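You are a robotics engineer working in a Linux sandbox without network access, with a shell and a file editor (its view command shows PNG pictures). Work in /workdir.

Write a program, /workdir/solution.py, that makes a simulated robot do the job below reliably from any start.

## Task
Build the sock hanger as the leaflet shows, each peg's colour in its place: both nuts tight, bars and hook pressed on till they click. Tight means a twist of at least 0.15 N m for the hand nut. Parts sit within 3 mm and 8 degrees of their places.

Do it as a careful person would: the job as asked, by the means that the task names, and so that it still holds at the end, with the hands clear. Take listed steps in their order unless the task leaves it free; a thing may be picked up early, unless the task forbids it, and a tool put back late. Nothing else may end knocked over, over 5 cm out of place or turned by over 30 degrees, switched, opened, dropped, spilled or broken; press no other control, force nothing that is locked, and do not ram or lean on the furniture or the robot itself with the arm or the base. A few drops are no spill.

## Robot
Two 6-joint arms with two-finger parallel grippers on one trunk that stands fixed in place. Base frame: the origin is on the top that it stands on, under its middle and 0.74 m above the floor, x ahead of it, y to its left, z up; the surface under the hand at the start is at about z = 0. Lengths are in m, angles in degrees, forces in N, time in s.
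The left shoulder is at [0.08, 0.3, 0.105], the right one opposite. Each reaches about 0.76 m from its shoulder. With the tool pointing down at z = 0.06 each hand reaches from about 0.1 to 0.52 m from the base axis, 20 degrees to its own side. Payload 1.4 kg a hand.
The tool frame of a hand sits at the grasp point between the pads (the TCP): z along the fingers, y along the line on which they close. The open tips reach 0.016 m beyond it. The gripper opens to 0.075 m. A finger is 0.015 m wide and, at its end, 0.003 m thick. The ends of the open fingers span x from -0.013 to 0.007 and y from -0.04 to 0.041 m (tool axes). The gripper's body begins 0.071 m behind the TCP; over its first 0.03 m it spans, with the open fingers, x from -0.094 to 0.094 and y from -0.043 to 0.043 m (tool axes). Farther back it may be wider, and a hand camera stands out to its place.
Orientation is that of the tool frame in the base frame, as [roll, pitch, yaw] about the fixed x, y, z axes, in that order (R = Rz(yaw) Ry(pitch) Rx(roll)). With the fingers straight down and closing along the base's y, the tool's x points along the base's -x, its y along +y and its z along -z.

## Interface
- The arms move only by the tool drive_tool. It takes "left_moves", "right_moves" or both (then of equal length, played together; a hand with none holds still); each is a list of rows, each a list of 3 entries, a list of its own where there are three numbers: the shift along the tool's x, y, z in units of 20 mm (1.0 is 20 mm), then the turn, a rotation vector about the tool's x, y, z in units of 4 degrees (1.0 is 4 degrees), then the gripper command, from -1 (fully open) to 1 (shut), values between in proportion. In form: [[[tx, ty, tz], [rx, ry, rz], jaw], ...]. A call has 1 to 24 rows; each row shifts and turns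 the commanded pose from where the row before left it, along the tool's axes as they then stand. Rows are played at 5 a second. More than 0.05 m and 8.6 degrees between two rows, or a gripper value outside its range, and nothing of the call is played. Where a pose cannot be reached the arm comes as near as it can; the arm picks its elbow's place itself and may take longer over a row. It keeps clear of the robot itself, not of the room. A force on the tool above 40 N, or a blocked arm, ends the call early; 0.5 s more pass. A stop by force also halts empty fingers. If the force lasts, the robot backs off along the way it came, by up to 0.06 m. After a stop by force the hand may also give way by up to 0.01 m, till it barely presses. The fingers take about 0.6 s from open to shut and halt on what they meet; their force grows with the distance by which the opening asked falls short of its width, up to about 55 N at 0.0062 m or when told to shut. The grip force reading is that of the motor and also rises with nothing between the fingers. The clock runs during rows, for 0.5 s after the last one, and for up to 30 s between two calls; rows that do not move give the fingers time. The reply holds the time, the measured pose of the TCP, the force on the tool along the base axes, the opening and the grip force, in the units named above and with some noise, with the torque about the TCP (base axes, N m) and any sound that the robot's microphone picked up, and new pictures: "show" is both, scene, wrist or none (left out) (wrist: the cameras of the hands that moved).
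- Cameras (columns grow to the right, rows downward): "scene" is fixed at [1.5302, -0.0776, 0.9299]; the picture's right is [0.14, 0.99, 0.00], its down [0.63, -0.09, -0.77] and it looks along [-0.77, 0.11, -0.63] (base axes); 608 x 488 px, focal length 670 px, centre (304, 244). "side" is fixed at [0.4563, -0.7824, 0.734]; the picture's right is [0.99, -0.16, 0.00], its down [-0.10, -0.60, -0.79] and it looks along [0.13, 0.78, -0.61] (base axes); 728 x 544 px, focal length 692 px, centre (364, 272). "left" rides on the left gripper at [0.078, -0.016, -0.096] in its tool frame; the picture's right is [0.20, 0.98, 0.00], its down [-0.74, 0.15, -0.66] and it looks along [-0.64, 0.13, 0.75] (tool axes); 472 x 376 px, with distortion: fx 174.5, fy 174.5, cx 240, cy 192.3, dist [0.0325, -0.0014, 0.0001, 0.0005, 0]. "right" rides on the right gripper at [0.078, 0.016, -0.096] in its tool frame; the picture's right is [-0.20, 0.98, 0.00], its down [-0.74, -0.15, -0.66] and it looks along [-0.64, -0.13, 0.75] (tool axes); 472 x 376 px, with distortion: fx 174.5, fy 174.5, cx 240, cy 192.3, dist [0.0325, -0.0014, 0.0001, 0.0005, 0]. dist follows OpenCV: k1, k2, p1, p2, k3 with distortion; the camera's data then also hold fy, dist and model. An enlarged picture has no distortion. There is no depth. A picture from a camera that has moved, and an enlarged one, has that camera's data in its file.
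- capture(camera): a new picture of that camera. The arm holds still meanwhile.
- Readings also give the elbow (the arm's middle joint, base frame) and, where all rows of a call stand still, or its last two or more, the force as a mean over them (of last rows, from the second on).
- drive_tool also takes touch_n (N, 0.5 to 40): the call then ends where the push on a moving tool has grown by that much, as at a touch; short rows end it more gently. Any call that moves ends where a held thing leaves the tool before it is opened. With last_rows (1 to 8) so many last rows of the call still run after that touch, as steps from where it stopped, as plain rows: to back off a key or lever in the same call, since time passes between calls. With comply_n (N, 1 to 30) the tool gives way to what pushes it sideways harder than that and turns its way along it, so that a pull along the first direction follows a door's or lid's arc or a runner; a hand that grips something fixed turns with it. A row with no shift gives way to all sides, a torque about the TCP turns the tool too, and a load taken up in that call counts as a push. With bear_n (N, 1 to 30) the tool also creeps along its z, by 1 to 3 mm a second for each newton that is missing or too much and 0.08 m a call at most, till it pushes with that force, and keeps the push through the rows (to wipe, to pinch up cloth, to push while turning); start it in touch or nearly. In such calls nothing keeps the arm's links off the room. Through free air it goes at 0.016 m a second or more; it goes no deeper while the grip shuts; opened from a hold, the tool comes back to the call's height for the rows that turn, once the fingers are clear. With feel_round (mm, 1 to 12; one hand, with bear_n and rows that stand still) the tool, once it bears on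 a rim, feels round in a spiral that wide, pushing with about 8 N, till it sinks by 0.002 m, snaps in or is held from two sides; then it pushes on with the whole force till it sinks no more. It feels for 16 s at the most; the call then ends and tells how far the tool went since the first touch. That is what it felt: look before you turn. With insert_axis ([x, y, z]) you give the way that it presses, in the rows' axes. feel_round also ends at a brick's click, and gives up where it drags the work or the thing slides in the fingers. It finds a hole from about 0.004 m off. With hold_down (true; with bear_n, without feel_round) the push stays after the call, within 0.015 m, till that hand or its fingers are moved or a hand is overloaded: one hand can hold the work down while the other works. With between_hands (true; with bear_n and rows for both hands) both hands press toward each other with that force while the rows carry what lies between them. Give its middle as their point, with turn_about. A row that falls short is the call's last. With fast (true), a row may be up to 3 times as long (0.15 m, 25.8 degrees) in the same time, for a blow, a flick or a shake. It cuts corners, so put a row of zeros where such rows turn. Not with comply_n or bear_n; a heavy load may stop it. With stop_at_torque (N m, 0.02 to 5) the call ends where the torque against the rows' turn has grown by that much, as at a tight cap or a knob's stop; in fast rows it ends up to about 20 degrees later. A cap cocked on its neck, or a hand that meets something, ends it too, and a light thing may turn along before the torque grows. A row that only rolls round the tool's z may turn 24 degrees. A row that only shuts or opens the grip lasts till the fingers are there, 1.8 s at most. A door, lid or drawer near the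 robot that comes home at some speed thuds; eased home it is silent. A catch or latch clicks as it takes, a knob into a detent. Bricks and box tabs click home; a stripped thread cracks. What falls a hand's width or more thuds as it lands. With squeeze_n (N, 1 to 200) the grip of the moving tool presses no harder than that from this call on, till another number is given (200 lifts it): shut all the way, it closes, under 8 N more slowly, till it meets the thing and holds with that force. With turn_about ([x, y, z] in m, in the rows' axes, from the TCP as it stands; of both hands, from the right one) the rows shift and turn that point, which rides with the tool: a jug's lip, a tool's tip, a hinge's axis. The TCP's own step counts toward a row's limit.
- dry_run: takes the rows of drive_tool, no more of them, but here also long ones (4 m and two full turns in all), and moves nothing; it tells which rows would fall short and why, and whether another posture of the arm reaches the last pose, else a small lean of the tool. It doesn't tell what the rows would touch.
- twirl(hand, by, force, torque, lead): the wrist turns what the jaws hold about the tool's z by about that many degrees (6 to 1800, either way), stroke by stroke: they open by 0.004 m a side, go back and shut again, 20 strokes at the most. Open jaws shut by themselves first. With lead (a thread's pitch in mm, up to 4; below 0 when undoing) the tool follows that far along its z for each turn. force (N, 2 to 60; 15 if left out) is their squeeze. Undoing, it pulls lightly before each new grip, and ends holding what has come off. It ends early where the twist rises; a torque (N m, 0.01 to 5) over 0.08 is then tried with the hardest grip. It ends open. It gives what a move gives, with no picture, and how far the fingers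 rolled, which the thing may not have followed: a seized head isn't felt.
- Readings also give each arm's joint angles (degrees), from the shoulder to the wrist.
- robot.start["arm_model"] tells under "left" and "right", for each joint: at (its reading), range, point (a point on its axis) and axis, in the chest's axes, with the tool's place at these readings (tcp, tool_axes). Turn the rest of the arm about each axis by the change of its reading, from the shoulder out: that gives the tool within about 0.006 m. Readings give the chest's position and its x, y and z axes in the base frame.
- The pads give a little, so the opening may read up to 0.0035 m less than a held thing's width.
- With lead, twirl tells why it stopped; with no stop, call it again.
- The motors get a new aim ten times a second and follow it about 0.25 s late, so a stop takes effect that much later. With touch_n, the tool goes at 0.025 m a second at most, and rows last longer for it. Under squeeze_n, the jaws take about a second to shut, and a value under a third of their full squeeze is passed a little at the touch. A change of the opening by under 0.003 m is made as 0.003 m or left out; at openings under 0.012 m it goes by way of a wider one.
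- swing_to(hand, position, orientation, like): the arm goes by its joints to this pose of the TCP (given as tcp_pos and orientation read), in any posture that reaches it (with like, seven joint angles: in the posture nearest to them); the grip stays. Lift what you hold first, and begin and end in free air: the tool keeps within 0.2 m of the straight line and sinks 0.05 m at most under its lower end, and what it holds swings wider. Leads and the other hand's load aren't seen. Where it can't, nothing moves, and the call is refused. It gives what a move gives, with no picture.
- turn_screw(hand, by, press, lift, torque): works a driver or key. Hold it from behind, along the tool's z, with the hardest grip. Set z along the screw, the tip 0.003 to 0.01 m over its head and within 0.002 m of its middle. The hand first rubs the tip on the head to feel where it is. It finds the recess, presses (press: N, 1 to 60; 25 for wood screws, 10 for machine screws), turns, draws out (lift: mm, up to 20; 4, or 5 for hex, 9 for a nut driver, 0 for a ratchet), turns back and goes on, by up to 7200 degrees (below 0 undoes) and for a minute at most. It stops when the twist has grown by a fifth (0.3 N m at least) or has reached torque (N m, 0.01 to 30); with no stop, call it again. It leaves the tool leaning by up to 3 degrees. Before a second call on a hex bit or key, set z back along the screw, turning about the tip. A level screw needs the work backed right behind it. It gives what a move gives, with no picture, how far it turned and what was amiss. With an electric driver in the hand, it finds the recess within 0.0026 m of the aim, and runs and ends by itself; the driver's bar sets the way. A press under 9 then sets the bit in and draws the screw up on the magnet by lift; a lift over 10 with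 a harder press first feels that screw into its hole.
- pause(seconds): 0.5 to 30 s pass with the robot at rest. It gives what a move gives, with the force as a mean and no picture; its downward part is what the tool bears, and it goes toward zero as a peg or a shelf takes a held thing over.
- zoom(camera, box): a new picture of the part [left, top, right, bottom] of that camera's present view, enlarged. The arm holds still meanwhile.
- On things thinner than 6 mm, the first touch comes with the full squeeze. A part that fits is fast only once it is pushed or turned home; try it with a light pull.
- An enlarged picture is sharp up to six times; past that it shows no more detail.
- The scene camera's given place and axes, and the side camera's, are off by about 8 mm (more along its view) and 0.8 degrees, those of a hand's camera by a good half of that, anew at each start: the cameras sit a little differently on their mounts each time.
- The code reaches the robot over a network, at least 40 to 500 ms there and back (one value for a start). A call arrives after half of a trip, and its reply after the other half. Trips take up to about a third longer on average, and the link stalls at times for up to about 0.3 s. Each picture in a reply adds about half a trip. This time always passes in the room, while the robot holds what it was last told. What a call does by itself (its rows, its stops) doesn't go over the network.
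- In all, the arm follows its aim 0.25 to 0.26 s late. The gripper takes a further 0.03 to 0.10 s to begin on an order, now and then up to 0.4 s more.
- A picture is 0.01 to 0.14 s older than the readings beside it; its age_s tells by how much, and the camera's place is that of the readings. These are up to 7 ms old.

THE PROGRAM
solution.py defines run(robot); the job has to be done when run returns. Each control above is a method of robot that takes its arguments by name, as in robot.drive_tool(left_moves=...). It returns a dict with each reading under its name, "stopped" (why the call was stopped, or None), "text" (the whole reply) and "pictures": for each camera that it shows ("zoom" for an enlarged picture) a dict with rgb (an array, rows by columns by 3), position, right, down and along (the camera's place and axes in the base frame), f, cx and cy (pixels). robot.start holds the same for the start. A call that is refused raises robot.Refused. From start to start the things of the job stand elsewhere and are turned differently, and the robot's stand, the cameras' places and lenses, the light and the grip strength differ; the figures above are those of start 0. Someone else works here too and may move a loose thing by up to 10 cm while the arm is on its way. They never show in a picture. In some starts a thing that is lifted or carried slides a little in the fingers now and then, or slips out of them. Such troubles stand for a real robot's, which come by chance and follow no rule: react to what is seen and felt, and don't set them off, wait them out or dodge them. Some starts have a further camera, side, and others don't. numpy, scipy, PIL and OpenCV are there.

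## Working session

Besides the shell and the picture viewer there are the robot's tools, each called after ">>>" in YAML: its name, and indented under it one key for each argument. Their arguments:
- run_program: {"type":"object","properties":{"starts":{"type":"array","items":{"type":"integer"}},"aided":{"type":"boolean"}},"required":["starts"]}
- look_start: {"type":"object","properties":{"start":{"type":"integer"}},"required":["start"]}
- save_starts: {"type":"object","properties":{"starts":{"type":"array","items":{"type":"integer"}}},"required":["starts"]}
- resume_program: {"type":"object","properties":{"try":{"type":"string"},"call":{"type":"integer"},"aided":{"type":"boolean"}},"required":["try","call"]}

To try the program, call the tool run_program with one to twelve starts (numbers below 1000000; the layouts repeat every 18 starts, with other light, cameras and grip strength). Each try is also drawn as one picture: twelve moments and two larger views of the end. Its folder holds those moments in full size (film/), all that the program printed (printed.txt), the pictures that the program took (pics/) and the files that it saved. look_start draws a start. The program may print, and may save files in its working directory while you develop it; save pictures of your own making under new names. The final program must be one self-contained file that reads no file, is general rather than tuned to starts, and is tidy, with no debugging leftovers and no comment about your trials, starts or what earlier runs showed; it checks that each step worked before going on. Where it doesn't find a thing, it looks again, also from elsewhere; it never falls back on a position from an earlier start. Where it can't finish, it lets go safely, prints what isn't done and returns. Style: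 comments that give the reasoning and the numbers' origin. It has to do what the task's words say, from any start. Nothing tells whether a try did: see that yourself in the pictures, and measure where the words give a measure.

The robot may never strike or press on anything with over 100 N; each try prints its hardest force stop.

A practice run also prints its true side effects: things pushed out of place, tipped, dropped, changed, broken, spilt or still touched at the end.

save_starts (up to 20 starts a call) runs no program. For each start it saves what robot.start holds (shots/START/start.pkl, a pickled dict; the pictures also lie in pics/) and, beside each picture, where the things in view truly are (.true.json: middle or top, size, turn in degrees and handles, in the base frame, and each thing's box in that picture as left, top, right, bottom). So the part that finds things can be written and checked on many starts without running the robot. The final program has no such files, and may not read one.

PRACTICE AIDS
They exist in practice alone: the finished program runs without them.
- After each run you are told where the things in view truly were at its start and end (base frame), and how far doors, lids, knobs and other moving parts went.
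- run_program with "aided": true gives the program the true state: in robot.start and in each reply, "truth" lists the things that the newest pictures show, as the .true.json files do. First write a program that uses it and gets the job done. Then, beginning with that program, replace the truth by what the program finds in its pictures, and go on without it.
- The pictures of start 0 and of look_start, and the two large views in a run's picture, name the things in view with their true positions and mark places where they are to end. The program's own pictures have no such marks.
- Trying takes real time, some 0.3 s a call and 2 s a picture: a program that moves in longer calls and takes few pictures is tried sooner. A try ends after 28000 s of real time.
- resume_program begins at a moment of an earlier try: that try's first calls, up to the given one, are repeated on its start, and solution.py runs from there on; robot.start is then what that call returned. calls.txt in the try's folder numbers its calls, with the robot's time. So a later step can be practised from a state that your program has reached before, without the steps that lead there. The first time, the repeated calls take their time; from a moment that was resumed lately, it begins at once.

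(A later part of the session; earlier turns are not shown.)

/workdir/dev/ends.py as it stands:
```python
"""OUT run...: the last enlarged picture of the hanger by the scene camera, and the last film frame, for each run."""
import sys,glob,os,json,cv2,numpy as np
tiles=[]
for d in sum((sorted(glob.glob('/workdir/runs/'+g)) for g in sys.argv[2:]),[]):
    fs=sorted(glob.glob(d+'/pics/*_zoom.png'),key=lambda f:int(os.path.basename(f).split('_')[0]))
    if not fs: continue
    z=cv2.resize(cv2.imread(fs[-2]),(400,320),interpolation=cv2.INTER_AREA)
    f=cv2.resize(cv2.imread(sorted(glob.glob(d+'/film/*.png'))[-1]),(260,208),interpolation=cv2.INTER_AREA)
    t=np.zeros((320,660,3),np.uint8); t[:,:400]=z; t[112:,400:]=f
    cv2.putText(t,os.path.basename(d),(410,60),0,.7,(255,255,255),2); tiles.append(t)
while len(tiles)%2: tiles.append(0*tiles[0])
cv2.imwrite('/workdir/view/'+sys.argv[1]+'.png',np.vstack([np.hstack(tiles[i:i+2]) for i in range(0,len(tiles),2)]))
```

```bash
cd /workdir; cat dev/build.sh; echo ----; cat dev/e30.py; echo ----; sed -n 1180,1200p solution.py; diff -rq src dev/src_068 && echo "src == src_068"
```

```text
#!/bin/bash
# build.sh [experiment.py [checkpoint.pkl]]
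cd /workdir
if [ -n "$1" ]; then cat src/*.py dev/hooks.py "$1" > solution.py; else cat src/*.py | grep -v '^\s*say(' > solution.py; fi
if [ -n "$2" ]; then echo "CHECKPOINT='$(base64 -w0 $2)'" >> solution.py; fi
----
def main(rb):
    rb.start=dict(rb.start,pictures={k:v for k,v in rb.start['pictures'].items() if k!='side'})
    c=Job(rb); rb.cell=c
    try: stages(c)
    except Exception:
        say(traceback.format_exc()[-700:]); checkpoint(c,'fail'); c.give_up()
run=guarded(main,2)
----
class Cell:
    """All that is known of the workplace, with the means to look at it and to move in it."""

    # Postures in which an arm is well out of the other one's way.
    HOME = {'left': np.array([-6, -25, 75, 76, 0, 0]) * DEG, 'right': np.array([-45, 20, 55, 80, 0, 0]) * DEG}

    def __init__(self, robot):
        self.robot, pictures = robot, robot.start['pictures']
        self.arms = [Arm(robot, side) for side in ('left', 'right')]
        self.fixed = [Camera(name, pictures[name], Frame(camera_pose(pictures[name]), spread((8, 8, 14), 0.8)))
                      for name in ('scene', 'side') if name in pictures]
        self.stand = [Frame(np.eye(4), shape=TRUNK_SHAPE, name='trunk')] + [arm.foot for arm in self.arms]
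        self.things, self.random = [], np.random.default_rng(0)
        self.missed = []  # things that are being looked for, and may yet be where they were

    def add(self, name, T, parent=ROOM):
        self.things.append(Frame(T, None, parent, SHAPES[name], name))
        return self.things[-1]

    def other(self, arm):
        return self.arms[arm is self.arms[0]]
src == src_068
```

```bash
cd /workdir; grep -n "def stages" -A22 dev/hooks.py; grep -n "def guarded" -A30 dev/hooks.py; dev/build.sh dev/e30.py; python3 -m py_compile solution.py && echo ok; rm -rf __pycache__; df -h /workdir | tail -1
```

```text
130:def stages(c,first=None,last=None,skip=()):
131-    N='ready read parked staged loose bars post nut1 nut2 blue yellow red over back hook end'.split(); S=[(n,f) for n,(w,f) in zip(N,c.steps())]
132-    for n,f in S[N.index(first) if first else 0:N.index(last)+1 if last else None]:
133-        if n not in skip: t=time.process_time(); f(); checkpoint(c,n); say('cpu',round(time.process_time()-t))
134-HM=[]
48:def guarded(fn,tail=25):
49-    def run(robot):
50-        rb=Spy(robot)
51-        try: fn(rb)
52-        except Exception: say(traceback.format_exc()[-900:])
53-        finally:
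54-            rb.save(); open('trace.txt','w').write('\n'.join(LINES)+'\n'); print('\n'.join(LINES[-tail:] if tail else [l for l in LINES if '] fit ' not in l][-12:]))
55-    return run
56-ROW=[['blue','yellow','yellow','blue','blue'],['yellow','red','blue','yellow','red']]
57-def known_survey(rb):
58-    c=TOP()(rb); rb.cell=c
59-    c.tray=c.add('tray',KIT.copy()); c.spine=c.add('spine',at(0,0,88))
60-    for i in range(4): c.add('bar',at(222.7+41*i,0,20))
61-    for r in (0,1):
62-        for i in range(5): c.add(ROW[r][i],at(RACK_ROWS[r],46*(i-2),76))
63-    c.add('nut',at(30,100,8)); c.add('nut',at(-30,100,8)); c.add('post',at(-335.3,55,8,90)); c.add('hook',at(-335.2,-85,8))
64-    for t in c.things[1:]: t.T=inv(KIT)@t.T; t.parent=c.tray
65-    V=[View(rb.start['pictures'][k.name],k.frame) for k in c.fixed]; refs=list(c.things)
66-    c.leaflet=L=c.add('leaflet',at(-74,-173,0)); L.cov=spread((12,8,.01),(.01,.01,5))
67-    for v in V: c.keep(Fit([v],refs,c.scene(),[v.eye]).solve())
68-    best=None
69-    for a in (-8,-4,0,4,8):
70-        for u in (-60,-75,-90):
71-            L.T=at(u,-175,0,a); L.cov=spread((6,6,.01),(.01,.01,2)); f=Fit(V,[L],c.scene(),[L]); _solve(f); s=f.support()[0]
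72-            if best is None or s>best[0]: best=(s,L.T)
73-    L.T=best[1]; say('leaflet',round(best[0],2),pose_step(KIT,L.T)*MMD)
74-    return c
75-def who(c,a,q,w,load=None):
76-    S=c.scene(); g0=c.gaps(a,q[None],w,ignore=S,load=load,reach=.03).min(); out={'own':round(g0*1e3,1)} if g0<.0299 else {}
77-    for b in S:
78-        g=c.gaps(a,q[None],w,ignore=[x for x in S if x is not b],load=load,reach=.03).min()
ok
/dev/vda        252G   13G   69G  16% /
```

>>> run_program:
  starts: [157,158,159,160,161,162,163,164,165,166]

```text
start 157: the program ran to its end; ended at 1725 s after 1099 calls; force stops 0; side effects: none; picture: runs/069_start157/film.png
truly, at the start (base frame, m): hanging peg middle [0.387, 0.187, 0.055], turned 135.0 degrees; hanging peg middle [0.29, 0.089, 0.055], turned 135.0 degrees; hanging peg middle [0.324, 0.185, 0.055], turned 135.0 degrees; hanging peg middle [0.42, 0.219, 0.055], turned 135.0 degrees; hanging peg middle [0.322, 0.122, 0.055], turned 135.0 degrees; hanging peg middle [0.356, 0.218, 0.055], turned 135.0 degrees; hanging peg middle [0.259, 0.12, 0.055], turned 135.0 degrees; hanging peg middle [0.355, 0.154, 0.055], turned 135.0 degrees; hanging peg middle [0.389, 0.25, 0.055], turned 135.0 degrees; hanging peg middle [0.291, 0.153, 0.055], turned 135.0 degrees; hanger post middle [0.318, 0.269, 0.038], turned -135.0 degrees; cross bar middle [0.761, -0.252, 0.027], turned 135.0 degrees; cross bar middle [0.732, -0.223, 0.027], turned 135.0 degrees; cross bar middle [0.703, -0.194, 0.027], turned 135.0 degrees; cross bar middle [0.674, -0.165, 0.027], turned 135.0 degrees; hand nut middle [0.608, 0.042, 0.019], turned 135.0 degrees
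truly, at the end (base frame, m): hanging peg middle [0.477, 0.145, 0.081], turned 135.0 degrees; hanging peg middle [0.548, -0.164, 0.081], turned 134.0 degrees; hanging peg middle [0.666, -0.049, 0.081], turned 134.0 degrees; hanging peg middle [0.36, 0.029, 0.081], turned 135.0 degrees; hanging peg middle [0.515, 0.105, 0.081], turned 134.0 degrees; hanging peg middle [0.627, -0.009, 0.081], turned 135.0 degrees; hanging peg middle [0.51, -0.125, 0.081], turned 135.0 degrees; hanging peg middle [0.398, -0.01, 0.081], turned 134.0 degrees; hanging peg middle [0.393, 0.112, 0.067], turned 134.0 degrees; hanging peg middle [0.631, -0.131, 0.067], turned 136.0 degrees; hanger post middle [0.512, -0.009, 0.117], turned -46.0 degrees; cross bar middle [0.607, -0.106, 0.095], turned 134.0 degrees; cross bar middle [0.568, -0.067, 0.095], turned 135.0 degrees; cross bar middle [0.457, 0.048, 0.095], turned 134.0 degrees; cross bar middle [0.418, 0.087, 0.095], turned 135.0 degrees; hand nut middle [0.486, 0.018, 0.106], turned 92.0 degrees
[1099 1724s] checkpoint end
[1099 1724s] cpu 1

start 158: the program ran to its end; ended at 1655 s after 1017 calls; force stops 0; side effects: none; picture: runs/069_start158/film.png
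truly, at the start (base frame, m): hanging peg middle [0.388, 0.186, 0.055], turned 135.0 degrees; hanging peg middle [0.29, 0.089, 0.055], turned 135.0 degrees; hanging peg middle [0.324, 0.185, 0.055], turned 135.0 degrees; hanging peg middle [0.42, 0.219, 0.055], turned 135.0 degrees; hanging peg middle [0.323, 0.121, 0.055], turned 135.0 degrees; hanging peg middle [0.357, 0.218, 0.055], turned 135.0 degrees; hanging peg middle [0.259, 0.12, 0.055], turned 134.0 degrees; hanging peg middle [0.355, 0.154, 0.055], turned 135.0 degrees; hanging peg middle [0.389, 0.25, 0.055], turned 135.0 degrees; hanging peg middle [0.292, 0.152, 0.055], turned 135.0 degrees; hanger post middle [0.318, 0.269, 0.038], turned -135.0 degrees; cross bar middle [0.761, -0.252, 0.027], turned 135.0 degrees; cross bar middle [0.732, -0.223, 0.027], turned 135.0 degrees; cross bar middle [0.703, -0.194, 0.027], turned 135.0 degrees; cross bar middle [0.674, -0.165, 0.027], turned 135.0 degrees; hand nut middle [0.608, 0.042, 0.019], turned 135.0 degrees
truly, at the end (base frame, m): hanging peg middle [0.478, 0.146, 0.081], turned 134.0 degrees; hanging peg middle [0.547, -0.162, 0.081], turned 133.0 degrees; hanging peg middle [0.666, -0.049, 0.081], turned 133.0 degrees; hanging peg middle [0.359, 0.032, 0.081], turned 134.0 degrees; hanging peg middle [0.516, 0.106, 0.081], turned 134.0 degrees; hanging peg middle [0.627, -0.009, 0.081], turned 135.0 degrees; hanging peg middle [0.509, -0.122, 0.081], turned 134.0 degrees; hanging peg middle [0.397, -0.007, 0.081], turned 134.0 degrees; hanging peg middle [0.395, 0.114, 0.067], turned 134.0 degrees; hanging peg middle [0.631, -0.13, 0.067], turned 134.0 degrees; hanger post middle [0.512, -0.008, 0.117], turned 134.0 degrees; cross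 bar middle [0.606, -0.105, 0.095], turned 133.0 degrees; cross bar middle [0.568, -0.066, 0.095], turned 134.0 degrees; cross bar middle [0.457, 0.05, 0.095], turned 134.0 degrees; cross bar middle [0.418, 0.089, 0.095], turned 134.0 degrees; hand nut middle [0.539, -0.035, 0.106], turned 98.0 degrees
Trying again, as the nut is not where it was.
[1017 1654s] checkpoint end
[1017 1654s] cpu 1

start 159: the program ran to its end; ended at 2013 s after 1035 calls; force stops 1, the hardest at 40 N; side effects: none; picture: runs/069_start159/film.png
truly, at the start (base frame, m): hanging peg middle [0.387, 0.187, 0.055], turned 135.0 degrees; hanging peg middle [0.29, 0.089, 0.055], turned 135.0 degrees; hanging peg middle [0.324, 0.185, 0.055], turned 135.0 degrees; hanging peg middle [0.42, 0.219, 0.055], turned 135.0 degrees; hanging peg middle [0.322, 0.122, 0.055], turned 135.0 degrees; hanging peg middle [0.356, 0.218, 0.055], turned 135.0 degrees; hanging peg middle [0.259, 0.12, 0.055], turned 135.0 degrees; hanging peg middle [0.355, 0.154, 0.055], turned 135.0 degrees; hanging peg middle [0.389, 0.25, 0.055], turned 135.0 degrees; hanging peg middle [0.291, 0.153, 0.055], turned 135.0 degrees; hanger post middle [0.318, 0.269, 0.038], turned -135.0 degrees; cross bar middle [0.761, -0.252, 0.027], turned 135.0 degrees; cross bar middle [0.732, -0.223, 0.027], turned 135.0 degrees; cross bar middle [0.703, -0.194, 0.027], turned 135.0 degrees; cross bar middle [0.674, -0.165, 0.027], turned 135.0 degrees; hand nut middle [0.608, 0.042, 0.019], turned 135.0 degrees
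truly, at the end (base frame, m): hanging peg middle [0.476, 0.144, 0.081], turned 135.0 degrees; hanging peg middle [0.548, -0.163, 0.081], turned 134.0 degrees; hanging peg middle [0.666, -0.048, 0.081], turned 134.0 degrees; hanging peg middle [0.359, 0.029, 0.081], turned 135.0 degrees; hanging peg middle [0.51, -0.124, 0.081], turned 134.0 degrees; hanging peg middle [0.397, -0.01, 0.081], turned 134.0 degrees; hanging peg middle [0.627, -0.008, 0.081], turned 135.0 degrees; hanging peg middle [0.515, 0.105, 0.081], turned 134.0 degrees; hanging peg middle [0.393, 0.112, 0.067], turned 135.0 degrees; hanging peg middle [0.632, -0.13, 0.067], turned 135.0 degrees; hanger post middle [0.513, -0.009, 0.117], turned 135.0 degrees; cross bar middle [0.607, -0.105, 0.095], turned 134.0 degrees; cross bar middle [0.569, -0.066, 0.095], turned 135.0 degrees; cross bar middle [0.456, 0.048, 0.095], turned 134.0 degrees; cross bar middle [0.417, 0.087, 0.095], turned 135.0 degrees; hand nut middle [0.486, 0.018, 0.106], turned 84.0 degrees
Trying again, as the jaws did not close on the bar.
[1035 2010s] checkpoint end
[1035 2010s] cpu 1

start 160: the program ran to its end; ended at 1539 s after 1019 calls; force stops 0; side effects: none; picture: runs/069_start160/film.png
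truly, at the start (base frame, m): hanging peg middle [0.387, 0.187, 0.055], turned 135.0 degrees; hanging peg middle [0.29, 0.089, 0.055], turned 135.0 degrees; hanging peg middle [0.324, 0.185, 0.055], turned 135.0 degrees; hanging peg middle [0.42, 0.219, 0.055], turned 135.0 degrees; hanging peg middle [0.322, 0.122, 0.055], turned 135.0 degrees; hanging peg middle [0.356, 0.218, 0.055], turned 135.0 degrees; hanging peg middle [0.259, 0.12, 0.055], turned 135.0 degrees; hanging peg middle [0.355, 0.154, 0.055], turned 135.0 degrees; hanging peg middle [0.389, 0.25, 0.055], turned 135.0 degrees; hanging peg middle [0.291, 0.153, 0.055], turned 135.0 degrees; hanger post middle [0.318, 0.269, 0.038], turned -135.0 degrees; cross bar middle [0.761, -0.252, 0.027], turned 135.0 degrees; cross bar middle [0.732, -0.223, 0.027], turned 135.0 degrees; cross bar middle [0.703, -0.194, 0.027], turned 135.0 degrees; cross bar middle [0.674, -0.165, 0.027], turned 135.0 degrees; hand nut middle [0.608, 0.042, 0.019], turned 135.0 degrees
truly, at the end (base frame, m): hanging peg middle [0.477, 0.146, 0.081], turned 134.0 degrees; hanging peg middle [0.547, -0.162, 0.081], turned 135.0 degrees; hanging peg middle [0.665, -0.048, 0.081], turned 134.0 degrees; hanging peg middle [0.359, 0.032, 0.081], turned 134.0 degrees; hanging peg middle [0.509, -0.123, 0.081], turned 134.0 degrees; hanging peg middle [0.397, -0.008, 0.081], turned 134.0 degrees; hanging peg middle [0.627, -0.009, 0.081], turned 134.0 degrees; hanging peg middle [0.516, 0.106, 0.081], turned 134.0 degrees; hanging peg middle [0.394, 0.114, 0.067], turned 135.0 degrees; hanging peg middle [0.631, -0.13, 0.067], turned 134.0 degrees; hanger post middle [0.512, -0.008, 0.117], turned 134.0 degrees; cross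 bar middle [0.606, -0.105, 0.095], turned 134.0 degrees; cross bar middle [0.568, -0.066, 0.095], turned 134.0 degrees; cross bar middle [0.456, 0.049, 0.095], turned 134.0 degrees; cross bar middle [0.418, 0.089, 0.095], turned 134.0 degrees; hand nut middle [0.485, 0.019, 0.106], turned 80.0 degrees
[1019 1538s] checkpoint end
[1019 1538s] cpu 1

start 161: the program ran to its end; ended at 1730 s after 1111 calls; force stops 0; side effects: none; picture: runs/069_start161/film.png
truly, at the start (base frame, m): hanging peg middle [0.387, 0.187, 0.055], turned 135.0 degrees; hanging peg middle [0.29, 0.089, 0.055], turned 135.0 degrees; hanging peg middle [0.324, 0.185, 0.055], turned 135.0 degrees; hanging peg middle [0.42, 0.219, 0.055], turned 135.0 degrees; hanging peg middle [0.322, 0.122, 0.055], turned 135.0 degrees; hanging peg middle [0.356, 0.218, 0.055], turned 135.0 degrees; hanging peg middle [0.259, 0.12, 0.055], turned 135.0 degrees; hanging peg middle [0.355, 0.154, 0.055], turned 135.0 degrees; hanging peg middle [0.389, 0.25, 0.055], turned 135.0 degrees; hanging peg middle [0.291, 0.153, 0.055], turned 135.0 degrees; hanger post middle [0.318, 0.269, 0.038], turned -135.0 degrees; cross bar middle [0.761, -0.252, 0.027], turned 135.0 degrees; cross bar middle [0.732, -0.223, 0.027], turned 135.0 degrees; cross bar middle [0.703, -0.194, 0.027], turned 135.0 degrees; cross bar middle [0.674, -0.165, 0.027], turned 135.0 degrees; hand nut middle [0.608, 0.042, 0.019], turned 135.0 degrees
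truly, at the end (base frame, m): hanging peg middle [0.473, 0.15, 0.081], turned 135.0 degrees; hanging peg middle [0.546, -0.159, 0.081], turned 135.0 degrees; hanging peg middle [0.663, -0.044, 0.081], turned 134.0 degrees; hanging peg middle [0.357, 0.033, 0.081], turned 136.0 degrees; hanging peg middle [0.513, 0.109, 0.081], turned 134.0 degrees; hanging peg middle [0.624, -0.004, 0.081], turned 135.0 degrees; hanging peg middle [0.508, -0.12, 0.081], turned 135.0 degrees; hanging peg middle [0.395, -0.005, 0.081], turned 134.0 degrees; hanging peg middle [0.391, 0.116, 0.067], turned 134.0 degrees; hanging peg middle [0.629, -0.126, 0.067], turned 135.0 degrees; hanger post middle [0.51, -0.004, 0.117], turned 135.0 degrees; cross bar middle [0.605, -0.101, 0.095], turned 134.0 degrees; cross bar middle [0.566, -0.062, 0.095], turned 135.0 degrees; cross bar middle [0.454, 0.052, 0.095], turned 134.0 degrees; cross bar middle [0.415, 0.091, 0.095], turned 135.0 degrees; hand nut middle [0.483, 0.022, 0.106], turned 91.0 degrees
Trying again, as the blue peg is not where it was.
[1111 1729s] checkpoint end
[1111 1729s] cpu 1

start 162: the program ran to its end; ended at 1642 s after 1065 calls; force stops 1, the hardest at 40 N; side effects: none; picture: runs/069_start162/film.png
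truly, at the start (base frame, m): hanging peg middle [0.387, 0.187, 0.055], turned 135.0 degrees; hanging peg middle [0.29, 0.089, 0.055], turned 135.0 degrees; hanging peg middle [0.324, 0.185, 0.055], turned 135.0 degrees; hanging peg middle [0.42, 0.219, 0.055], turned 135.0 degrees; hanging peg middle [0.322, 0.122, 0.055], turned 135.0 degrees; hanging peg middle [0.356, 0.218, 0.055], turned 135.0 degrees; hanging peg middle [0.259, 0.12, 0.055], turned 135.0 degrees; hanging peg middle [0.355, 0.154, 0.055], turned 135.0 degrees; hanging peg middle [0.389, 0.25, 0.055], turned 135.0 degrees; hanging peg middle [0.291, 0.153, 0.055], turned 135.0 degrees; hanger post middle [0.318, 0.269, 0.038], turned -135.0 degrees; cross bar middle [0.761, -0.252, 0.027], turned 135.0 degrees; cross bar middle [0.732, -0.223, 0.027], turned 135.0 degrees; cross bar middle [0.703, -0.194, 0.027], turned 135.0 degrees; cross bar middle [0.674, -0.165, 0.027], turned 135.0 degrees; hand nut middle [0.608, 0.042, 0.019], turned 135.0 degrees
truly, at the end (base frame, m): hanging peg middle [0.477, 0.144, 0.081], turned 134.0 degrees; hanging peg middle [0.547, -0.163, 0.081], turned 134.0 degrees; hanging peg middle [0.666, -0.05, 0.081], turned 133.0 degrees; hanging peg middle [0.36, 0.03, 0.081], turned 134.0 degrees; hanging peg middle [0.515, 0.105, 0.081], turned 134.0 degrees; hanging peg middle [0.626, -0.009, 0.081], turned 134.0 degrees; hanging peg middle [0.51, -0.125, 0.081], turned 135.0 degrees; hanging peg middle [0.398, -0.009, 0.081], turned 134.0 degrees; hanging peg middle [0.394, 0.113, 0.067], turned 134.0 degrees; hanging peg middle [0.631, -0.132, 0.067], turned 134.0 degrees; hanger post middle [0.512, -0.01, 0.117], turned -46.0 degrees; cross bar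 middle [0.606, -0.106, 0.095], turned 134.0 degrees; cross bar middle [0.568, -0.067, 0.095], turned 135.0 degrees; cross bar middle [0.457, 0.048, 0.095], turned 134.0 degrees; cross bar middle [0.418, 0.088, 0.095], turned 134.0 degrees; hand nut middle [0.486, 0.018, 0.106], turned 107.0 degrees
[1065 1642s] checkpoint end
[1065 1642s] cpu 1

start 163: the program ran to its end; ended at 1593 s after 1098 calls; force stops 0; side effects: none; picture: runs/069_start163/film.png
truly, at the start (base frame, m): hanging peg middle [0.387, 0.187, 0.055], turned 135.0 degrees; hanging peg middle [0.29, 0.089, 0.055], turned 135.0 degrees; hanging peg middle [0.324, 0.185, 0.055], turned 135.0 degrees; hanging peg middle [0.42, 0.219, 0.055], turned 135.0 degrees; hanging peg middle [0.322, 0.122, 0.055], turned 135.0 degrees; hanging peg middle [0.356, 0.218, 0.055], turned 135.0 degrees; hanging peg middle [0.259, 0.12, 0.055], turned 135.0 degrees; hanging peg middle [0.355, 0.154, 0.055], turned 135.0 degrees; hanging peg middle [0.389, 0.25, 0.055], turned 135.0 degrees; hanging peg middle [0.291, 0.153, 0.055], turned 135.0 degrees; hanger post middle [0.318, 0.269, 0.038], turned -135.0 degrees; cross bar middle [0.761, -0.252, 0.027], turned 135.0 degrees; cross bar middle [0.732, -0.223, 0.027], turned 135.0 degrees; cross bar middle [0.703, -0.194, 0.027], turned 135.0 degrees; cross bar middle [0.674, -0.165, 0.027], turned 135.0 degrees; hand nut middle [0.608, 0.042, 0.019], turned 135.0 degrees
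truly, at the end (base frame, m): hanging peg middle [0.48, 0.145, 0.081], turned 134.0 degrees; hanging peg middle [0.549, -0.16, 0.081], turned 133.0 degrees; hanging peg middle [0.669, -0.047, 0.081], turned 133.0 degrees; hanging peg middle [0.36, 0.033, 0.081], turned 133.0 degrees; hanging peg middle [0.4, -0.007, 0.081], turned 134.0 degrees; hanging peg middle [0.629, -0.007, 0.081], turned 135.0 degrees; hanging peg middle [0.511, -0.122, 0.081], turned 134.0 degrees; hanging peg middle [0.517, 0.107, 0.081], turned 133.0 degrees; hanging peg middle [0.395, 0.115, 0.067], turned 134.0 degrees; hanging peg middle [0.634, -0.129, 0.067], turned 135.0 degrees; hanger post middle [0.515, -0.007, 0.117], turned 135.0 degrees; cross bar middle [0.609, -0.104, 0.095], turned 133.0 degrees; cross bar middle [0.57, -0.064, 0.095], turned 134.0 degrees; cross bar middle [0.458, 0.05, 0.095], turned 134.0 degrees; cross bar middle [0.42, 0.089, 0.095], turned 133.0 degrees; hand nut middle [0.488, 0.02, 0.106], turned 102.0 degrees
Trying again, as the yellow peg slipped from the fingers.
[1098 1592s] checkpoint end
[1098 1592s] cpu 2

start 164: the program ran to its end; ended at 1590 s after 1044 calls; force stops 0; side effects: none; picture: runs/069_start164/film.png
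truly, at the start (base frame, m): hanging peg middle [0.387, 0.187, 0.055], turned 135.0 degrees; hanging peg middle [0.29, 0.089, 0.055], turned 135.0 degrees; hanging peg middle [0.324, 0.185, 0.055], turned 135.0 degrees; hanging peg middle [0.42, 0.219, 0.055], turned 135.0 degrees; hanging peg middle [0.322, 0.122, 0.055], turned 135.0 degrees; hanging peg middle [0.356, 0.218, 0.055], turned 135.0 degrees; hanging peg middle [0.259, 0.12, 0.055], turned 135.0 degrees; hanging peg middle [0.355, 0.154, 0.055], turned 135.0 degrees; hanging peg middle [0.389, 0.25, 0.055], turned 135.0 degrees; hanging peg middle [0.291, 0.153, 0.055], turned 135.0 degrees; hanger post middle [0.318, 0.269, 0.038], turned -135.0 degrees; cross bar middle [0.761, -0.252, 0.027], turned 135.0 degrees; cross bar middle [0.732, -0.223, 0.027], turned 135.0 degrees; cross bar middle [0.703, -0.194, 0.027], turned 135.0 degrees; cross bar middle [0.674, -0.165, 0.027], turned 135.0 degrees; hand nut middle [0.608, 0.042, 0.019], turned 135.0 degrees
truly, at the end (base frame, m): hanging peg middle [0.476, 0.145, 0.081], turned 134.0 degrees; hanging peg middle [0.546, -0.163, 0.081], turned 134.0 degrees; hanging peg middle [0.665, -0.05, 0.081], turned 133.0 degrees; hanging peg middle [0.359, 0.03, 0.081], turned 134.0 degrees; hanging peg middle [0.397, -0.009, 0.081], turned 134.0 degrees; hanging peg middle [0.627, -0.011, 0.081], turned 133.0 degrees; hanging peg middle [0.508, -0.123, 0.081], turned 134.0 degrees; hanging peg middle [0.515, 0.105, 0.081], turned 134.0 degrees; hanging peg middle [0.394, 0.113, 0.067], turned 134.0 degrees; hanging peg middle [0.63, -0.132, 0.067], turned 133.0 degrees; hanger post middle [0.512, -0.009, 0.117], turned 134.0 degrees; cross bar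 middle [0.606, -0.106, 0.095], turned 134.0 degrees; cross bar middle [0.567, -0.067, 0.095], turned 134.0 degrees; cross bar middle [0.456, 0.048, 0.095], turned 134.0 degrees; cross bar middle [0.418, 0.088, 0.095], turned 134.0 degrees; hand nut middle [0.485, 0.018, 0.106], turned 97.0 degrees
Trying again, as the jaws did not close on the yellow peg.
[1044 1589s] checkpoint end
[1044 1589s] cpu 1

start 165: the simulator could not run this start; take another

start 166: the program ran to its end; ended at 1626 s after 1065 calls; force stops 0; side effects: none; picture: runs/069_start166/film.png
truly, at the start (base frame, m): hanging peg middle [0.387, 0.187, 0.055], turned 135.0 degrees; hanging peg middle [0.29, 0.089, 0.055], turned 135.0 degrees; hanging peg middle [0.324, 0.185, 0.055], turned 135.0 degrees; hanging peg middle [0.42, 0.219, 0.055], turned 135.0 degrees; hanging peg middle [0.322, 0.122, 0.055], turned 135.0 degrees; hanging peg middle [0.356, 0.218, 0.055], turned 135.0 degrees; hanging peg middle [0.259, 0.12, 0.055], turned 135.0 degrees; hanging peg middle [0.355, 0.154, 0.055], turned 135.0 degrees; hanging peg middle [0.389, 0.25, 0.055], turned 135.0 degrees; hanging peg middle [0.291, 0.153, 0.055], turned 135.0 degrees; hanger post middle [0.318, 0.269, 0.038], turned -135.0 degrees; cross bar middle [0.761, -0.252, 0.027], turned 135.0 degrees; cross bar middle [0.732, -0.223, 0.027], turned 135.0 degrees; cross bar middle [0.703, -0.194, 0.027], turned 135.0 degrees; cross bar middle [0.674, -0.165, 0.027], turned 135.0 degrees; hand nut middle [0.608, 0.042, 0.019], turned 135.0 degrees
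truly, at the end (base frame, m): hanging peg middle [0.479, 0.144, 0.081], turned 134.0 degrees; hanging peg middle [0.546, -0.165, 0.081], turned 134.0 degrees; hanging peg middle [0.665, -0.052, 0.081], turned 133.0 degrees; hanging peg middle [0.36, 0.032, 0.081], turned 133.0 degrees; hanging peg middle [0.508, -0.125, 0.081], turned 133.0 degrees; hanging peg middle [0.398, -0.009, 0.081], turned 134.0 degrees; hanging peg middle [0.627, -0.012, 0.081], turned 133.0 degrees; hanging peg middle [0.517, 0.105, 0.081], turned 134.0 degrees; hanging peg middle [0.396, 0.114, 0.067], turned 134.0 degrees; hanging peg middle [0.629, -0.134, 0.067], turned 134.0 degrees; hanger post middle [0.512, -0.01, 0.117], turned 133.0 degrees; cross bar middle [0.605, -0.108, 0.095], turned 133.0 degrees; cross bar middle [0.567, -0.068, 0.095], turned 133.0 degrees; cross bar middle [0.457, 0.048, 0.095], turned 134.0 degrees; cross bar middle [0.42, 0.088, 0.095], turned 133.0 degrees; hand nut middle [0.486, 0.018, 0.106], turned 115.0 degrees
Trying again, as the nut is not where it was.
[1065 1625s] checkpoint end
[1065 1625s] cpu 1
```

```bash
cd /workdir; cp dev/final_068.py solution.py; md5sum solution.py; sed 's/fs\[-2\]/fs[-1]/' dev/ends.py > dev/ends1.py; python3 dev/ends1.py m123 '069_*'; for s in 159 162; do echo "== $s"; grep -n -i "stop" runs/069_start$s/trace.txt | grep -vi "torque" | cut -c1-220 | head; done
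```

```text
f93cf5881e78615daf388ec761a0126d  solution.py
== 159
303:[227 418s] STOPPED swing_to stopped (left hand): the force on the tool passed its limit at 40 N (the readings are from after the stop); the commanded pose is now the measured one
340:[285 505s] STOPPED drive_tool stopped in row 1 (right hand): the held thing left the tool; the commanded pose is now the measured one
423:[383 661s]   turn 15 62 0.0203 None ['stopped', 'stops so far']
424:[387 671s]   turn 15 63 0.0214 None ['stopped', 'stops so far']
425:[391 681s]   turn 15 62 0.0205 None ['stopped', 'stops so far']
426:[395 691s]   turn 15 63 0.0209 None ['stopped', 'stops so far']
427:[401 704s]   turn 15 62 0.0214 None ['stopped', 'stops so far']
430:[406 715s]   turn 15 62 0.02 None ['stopped', 'stops so far']
431:[410 726s]   turn 15 62 0.0212 None ['stopped', 'stops so far']
432:[414 736s]   turn 15 62 0.0211 None ['stopped', 'stops so far']
== 162
271:[250 349s] STOPPED swing_to stopped (right hand): the force on the tool passed its limit at 40 N (the readings are from after the stop); the commanded pose is now the measured one
394:[421 549s]   turn 15 63 0.0214 None ['stopped', 'stops so far']
395:[425 558s]   turn 15 63 0.0203 None ['stopped', 'stops so far']
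396:[429 567s]   turn 15 62 0.0209 None ['stopped', 'stops so far']
397:[433 576s]   turn 15 63 0.0212 None ['stopped', 'stops so far']
398:[437 585s]   turn 15 63 0.02 None ['stopped', 'stops so far']
401:[442 595s]   turn 15 62 0.0214 None ['stopped', 'stops so far']
402:[446 604s]   turn 15 63 0.0209 None ['stopped', 'stops so far']
403:[450 613s]   turn 15 62 0.02 None ['stopped', 'stops so far']
404:[454 622s]   turn 15 63 0.0212 None ['stopped', 'stops so far']
```

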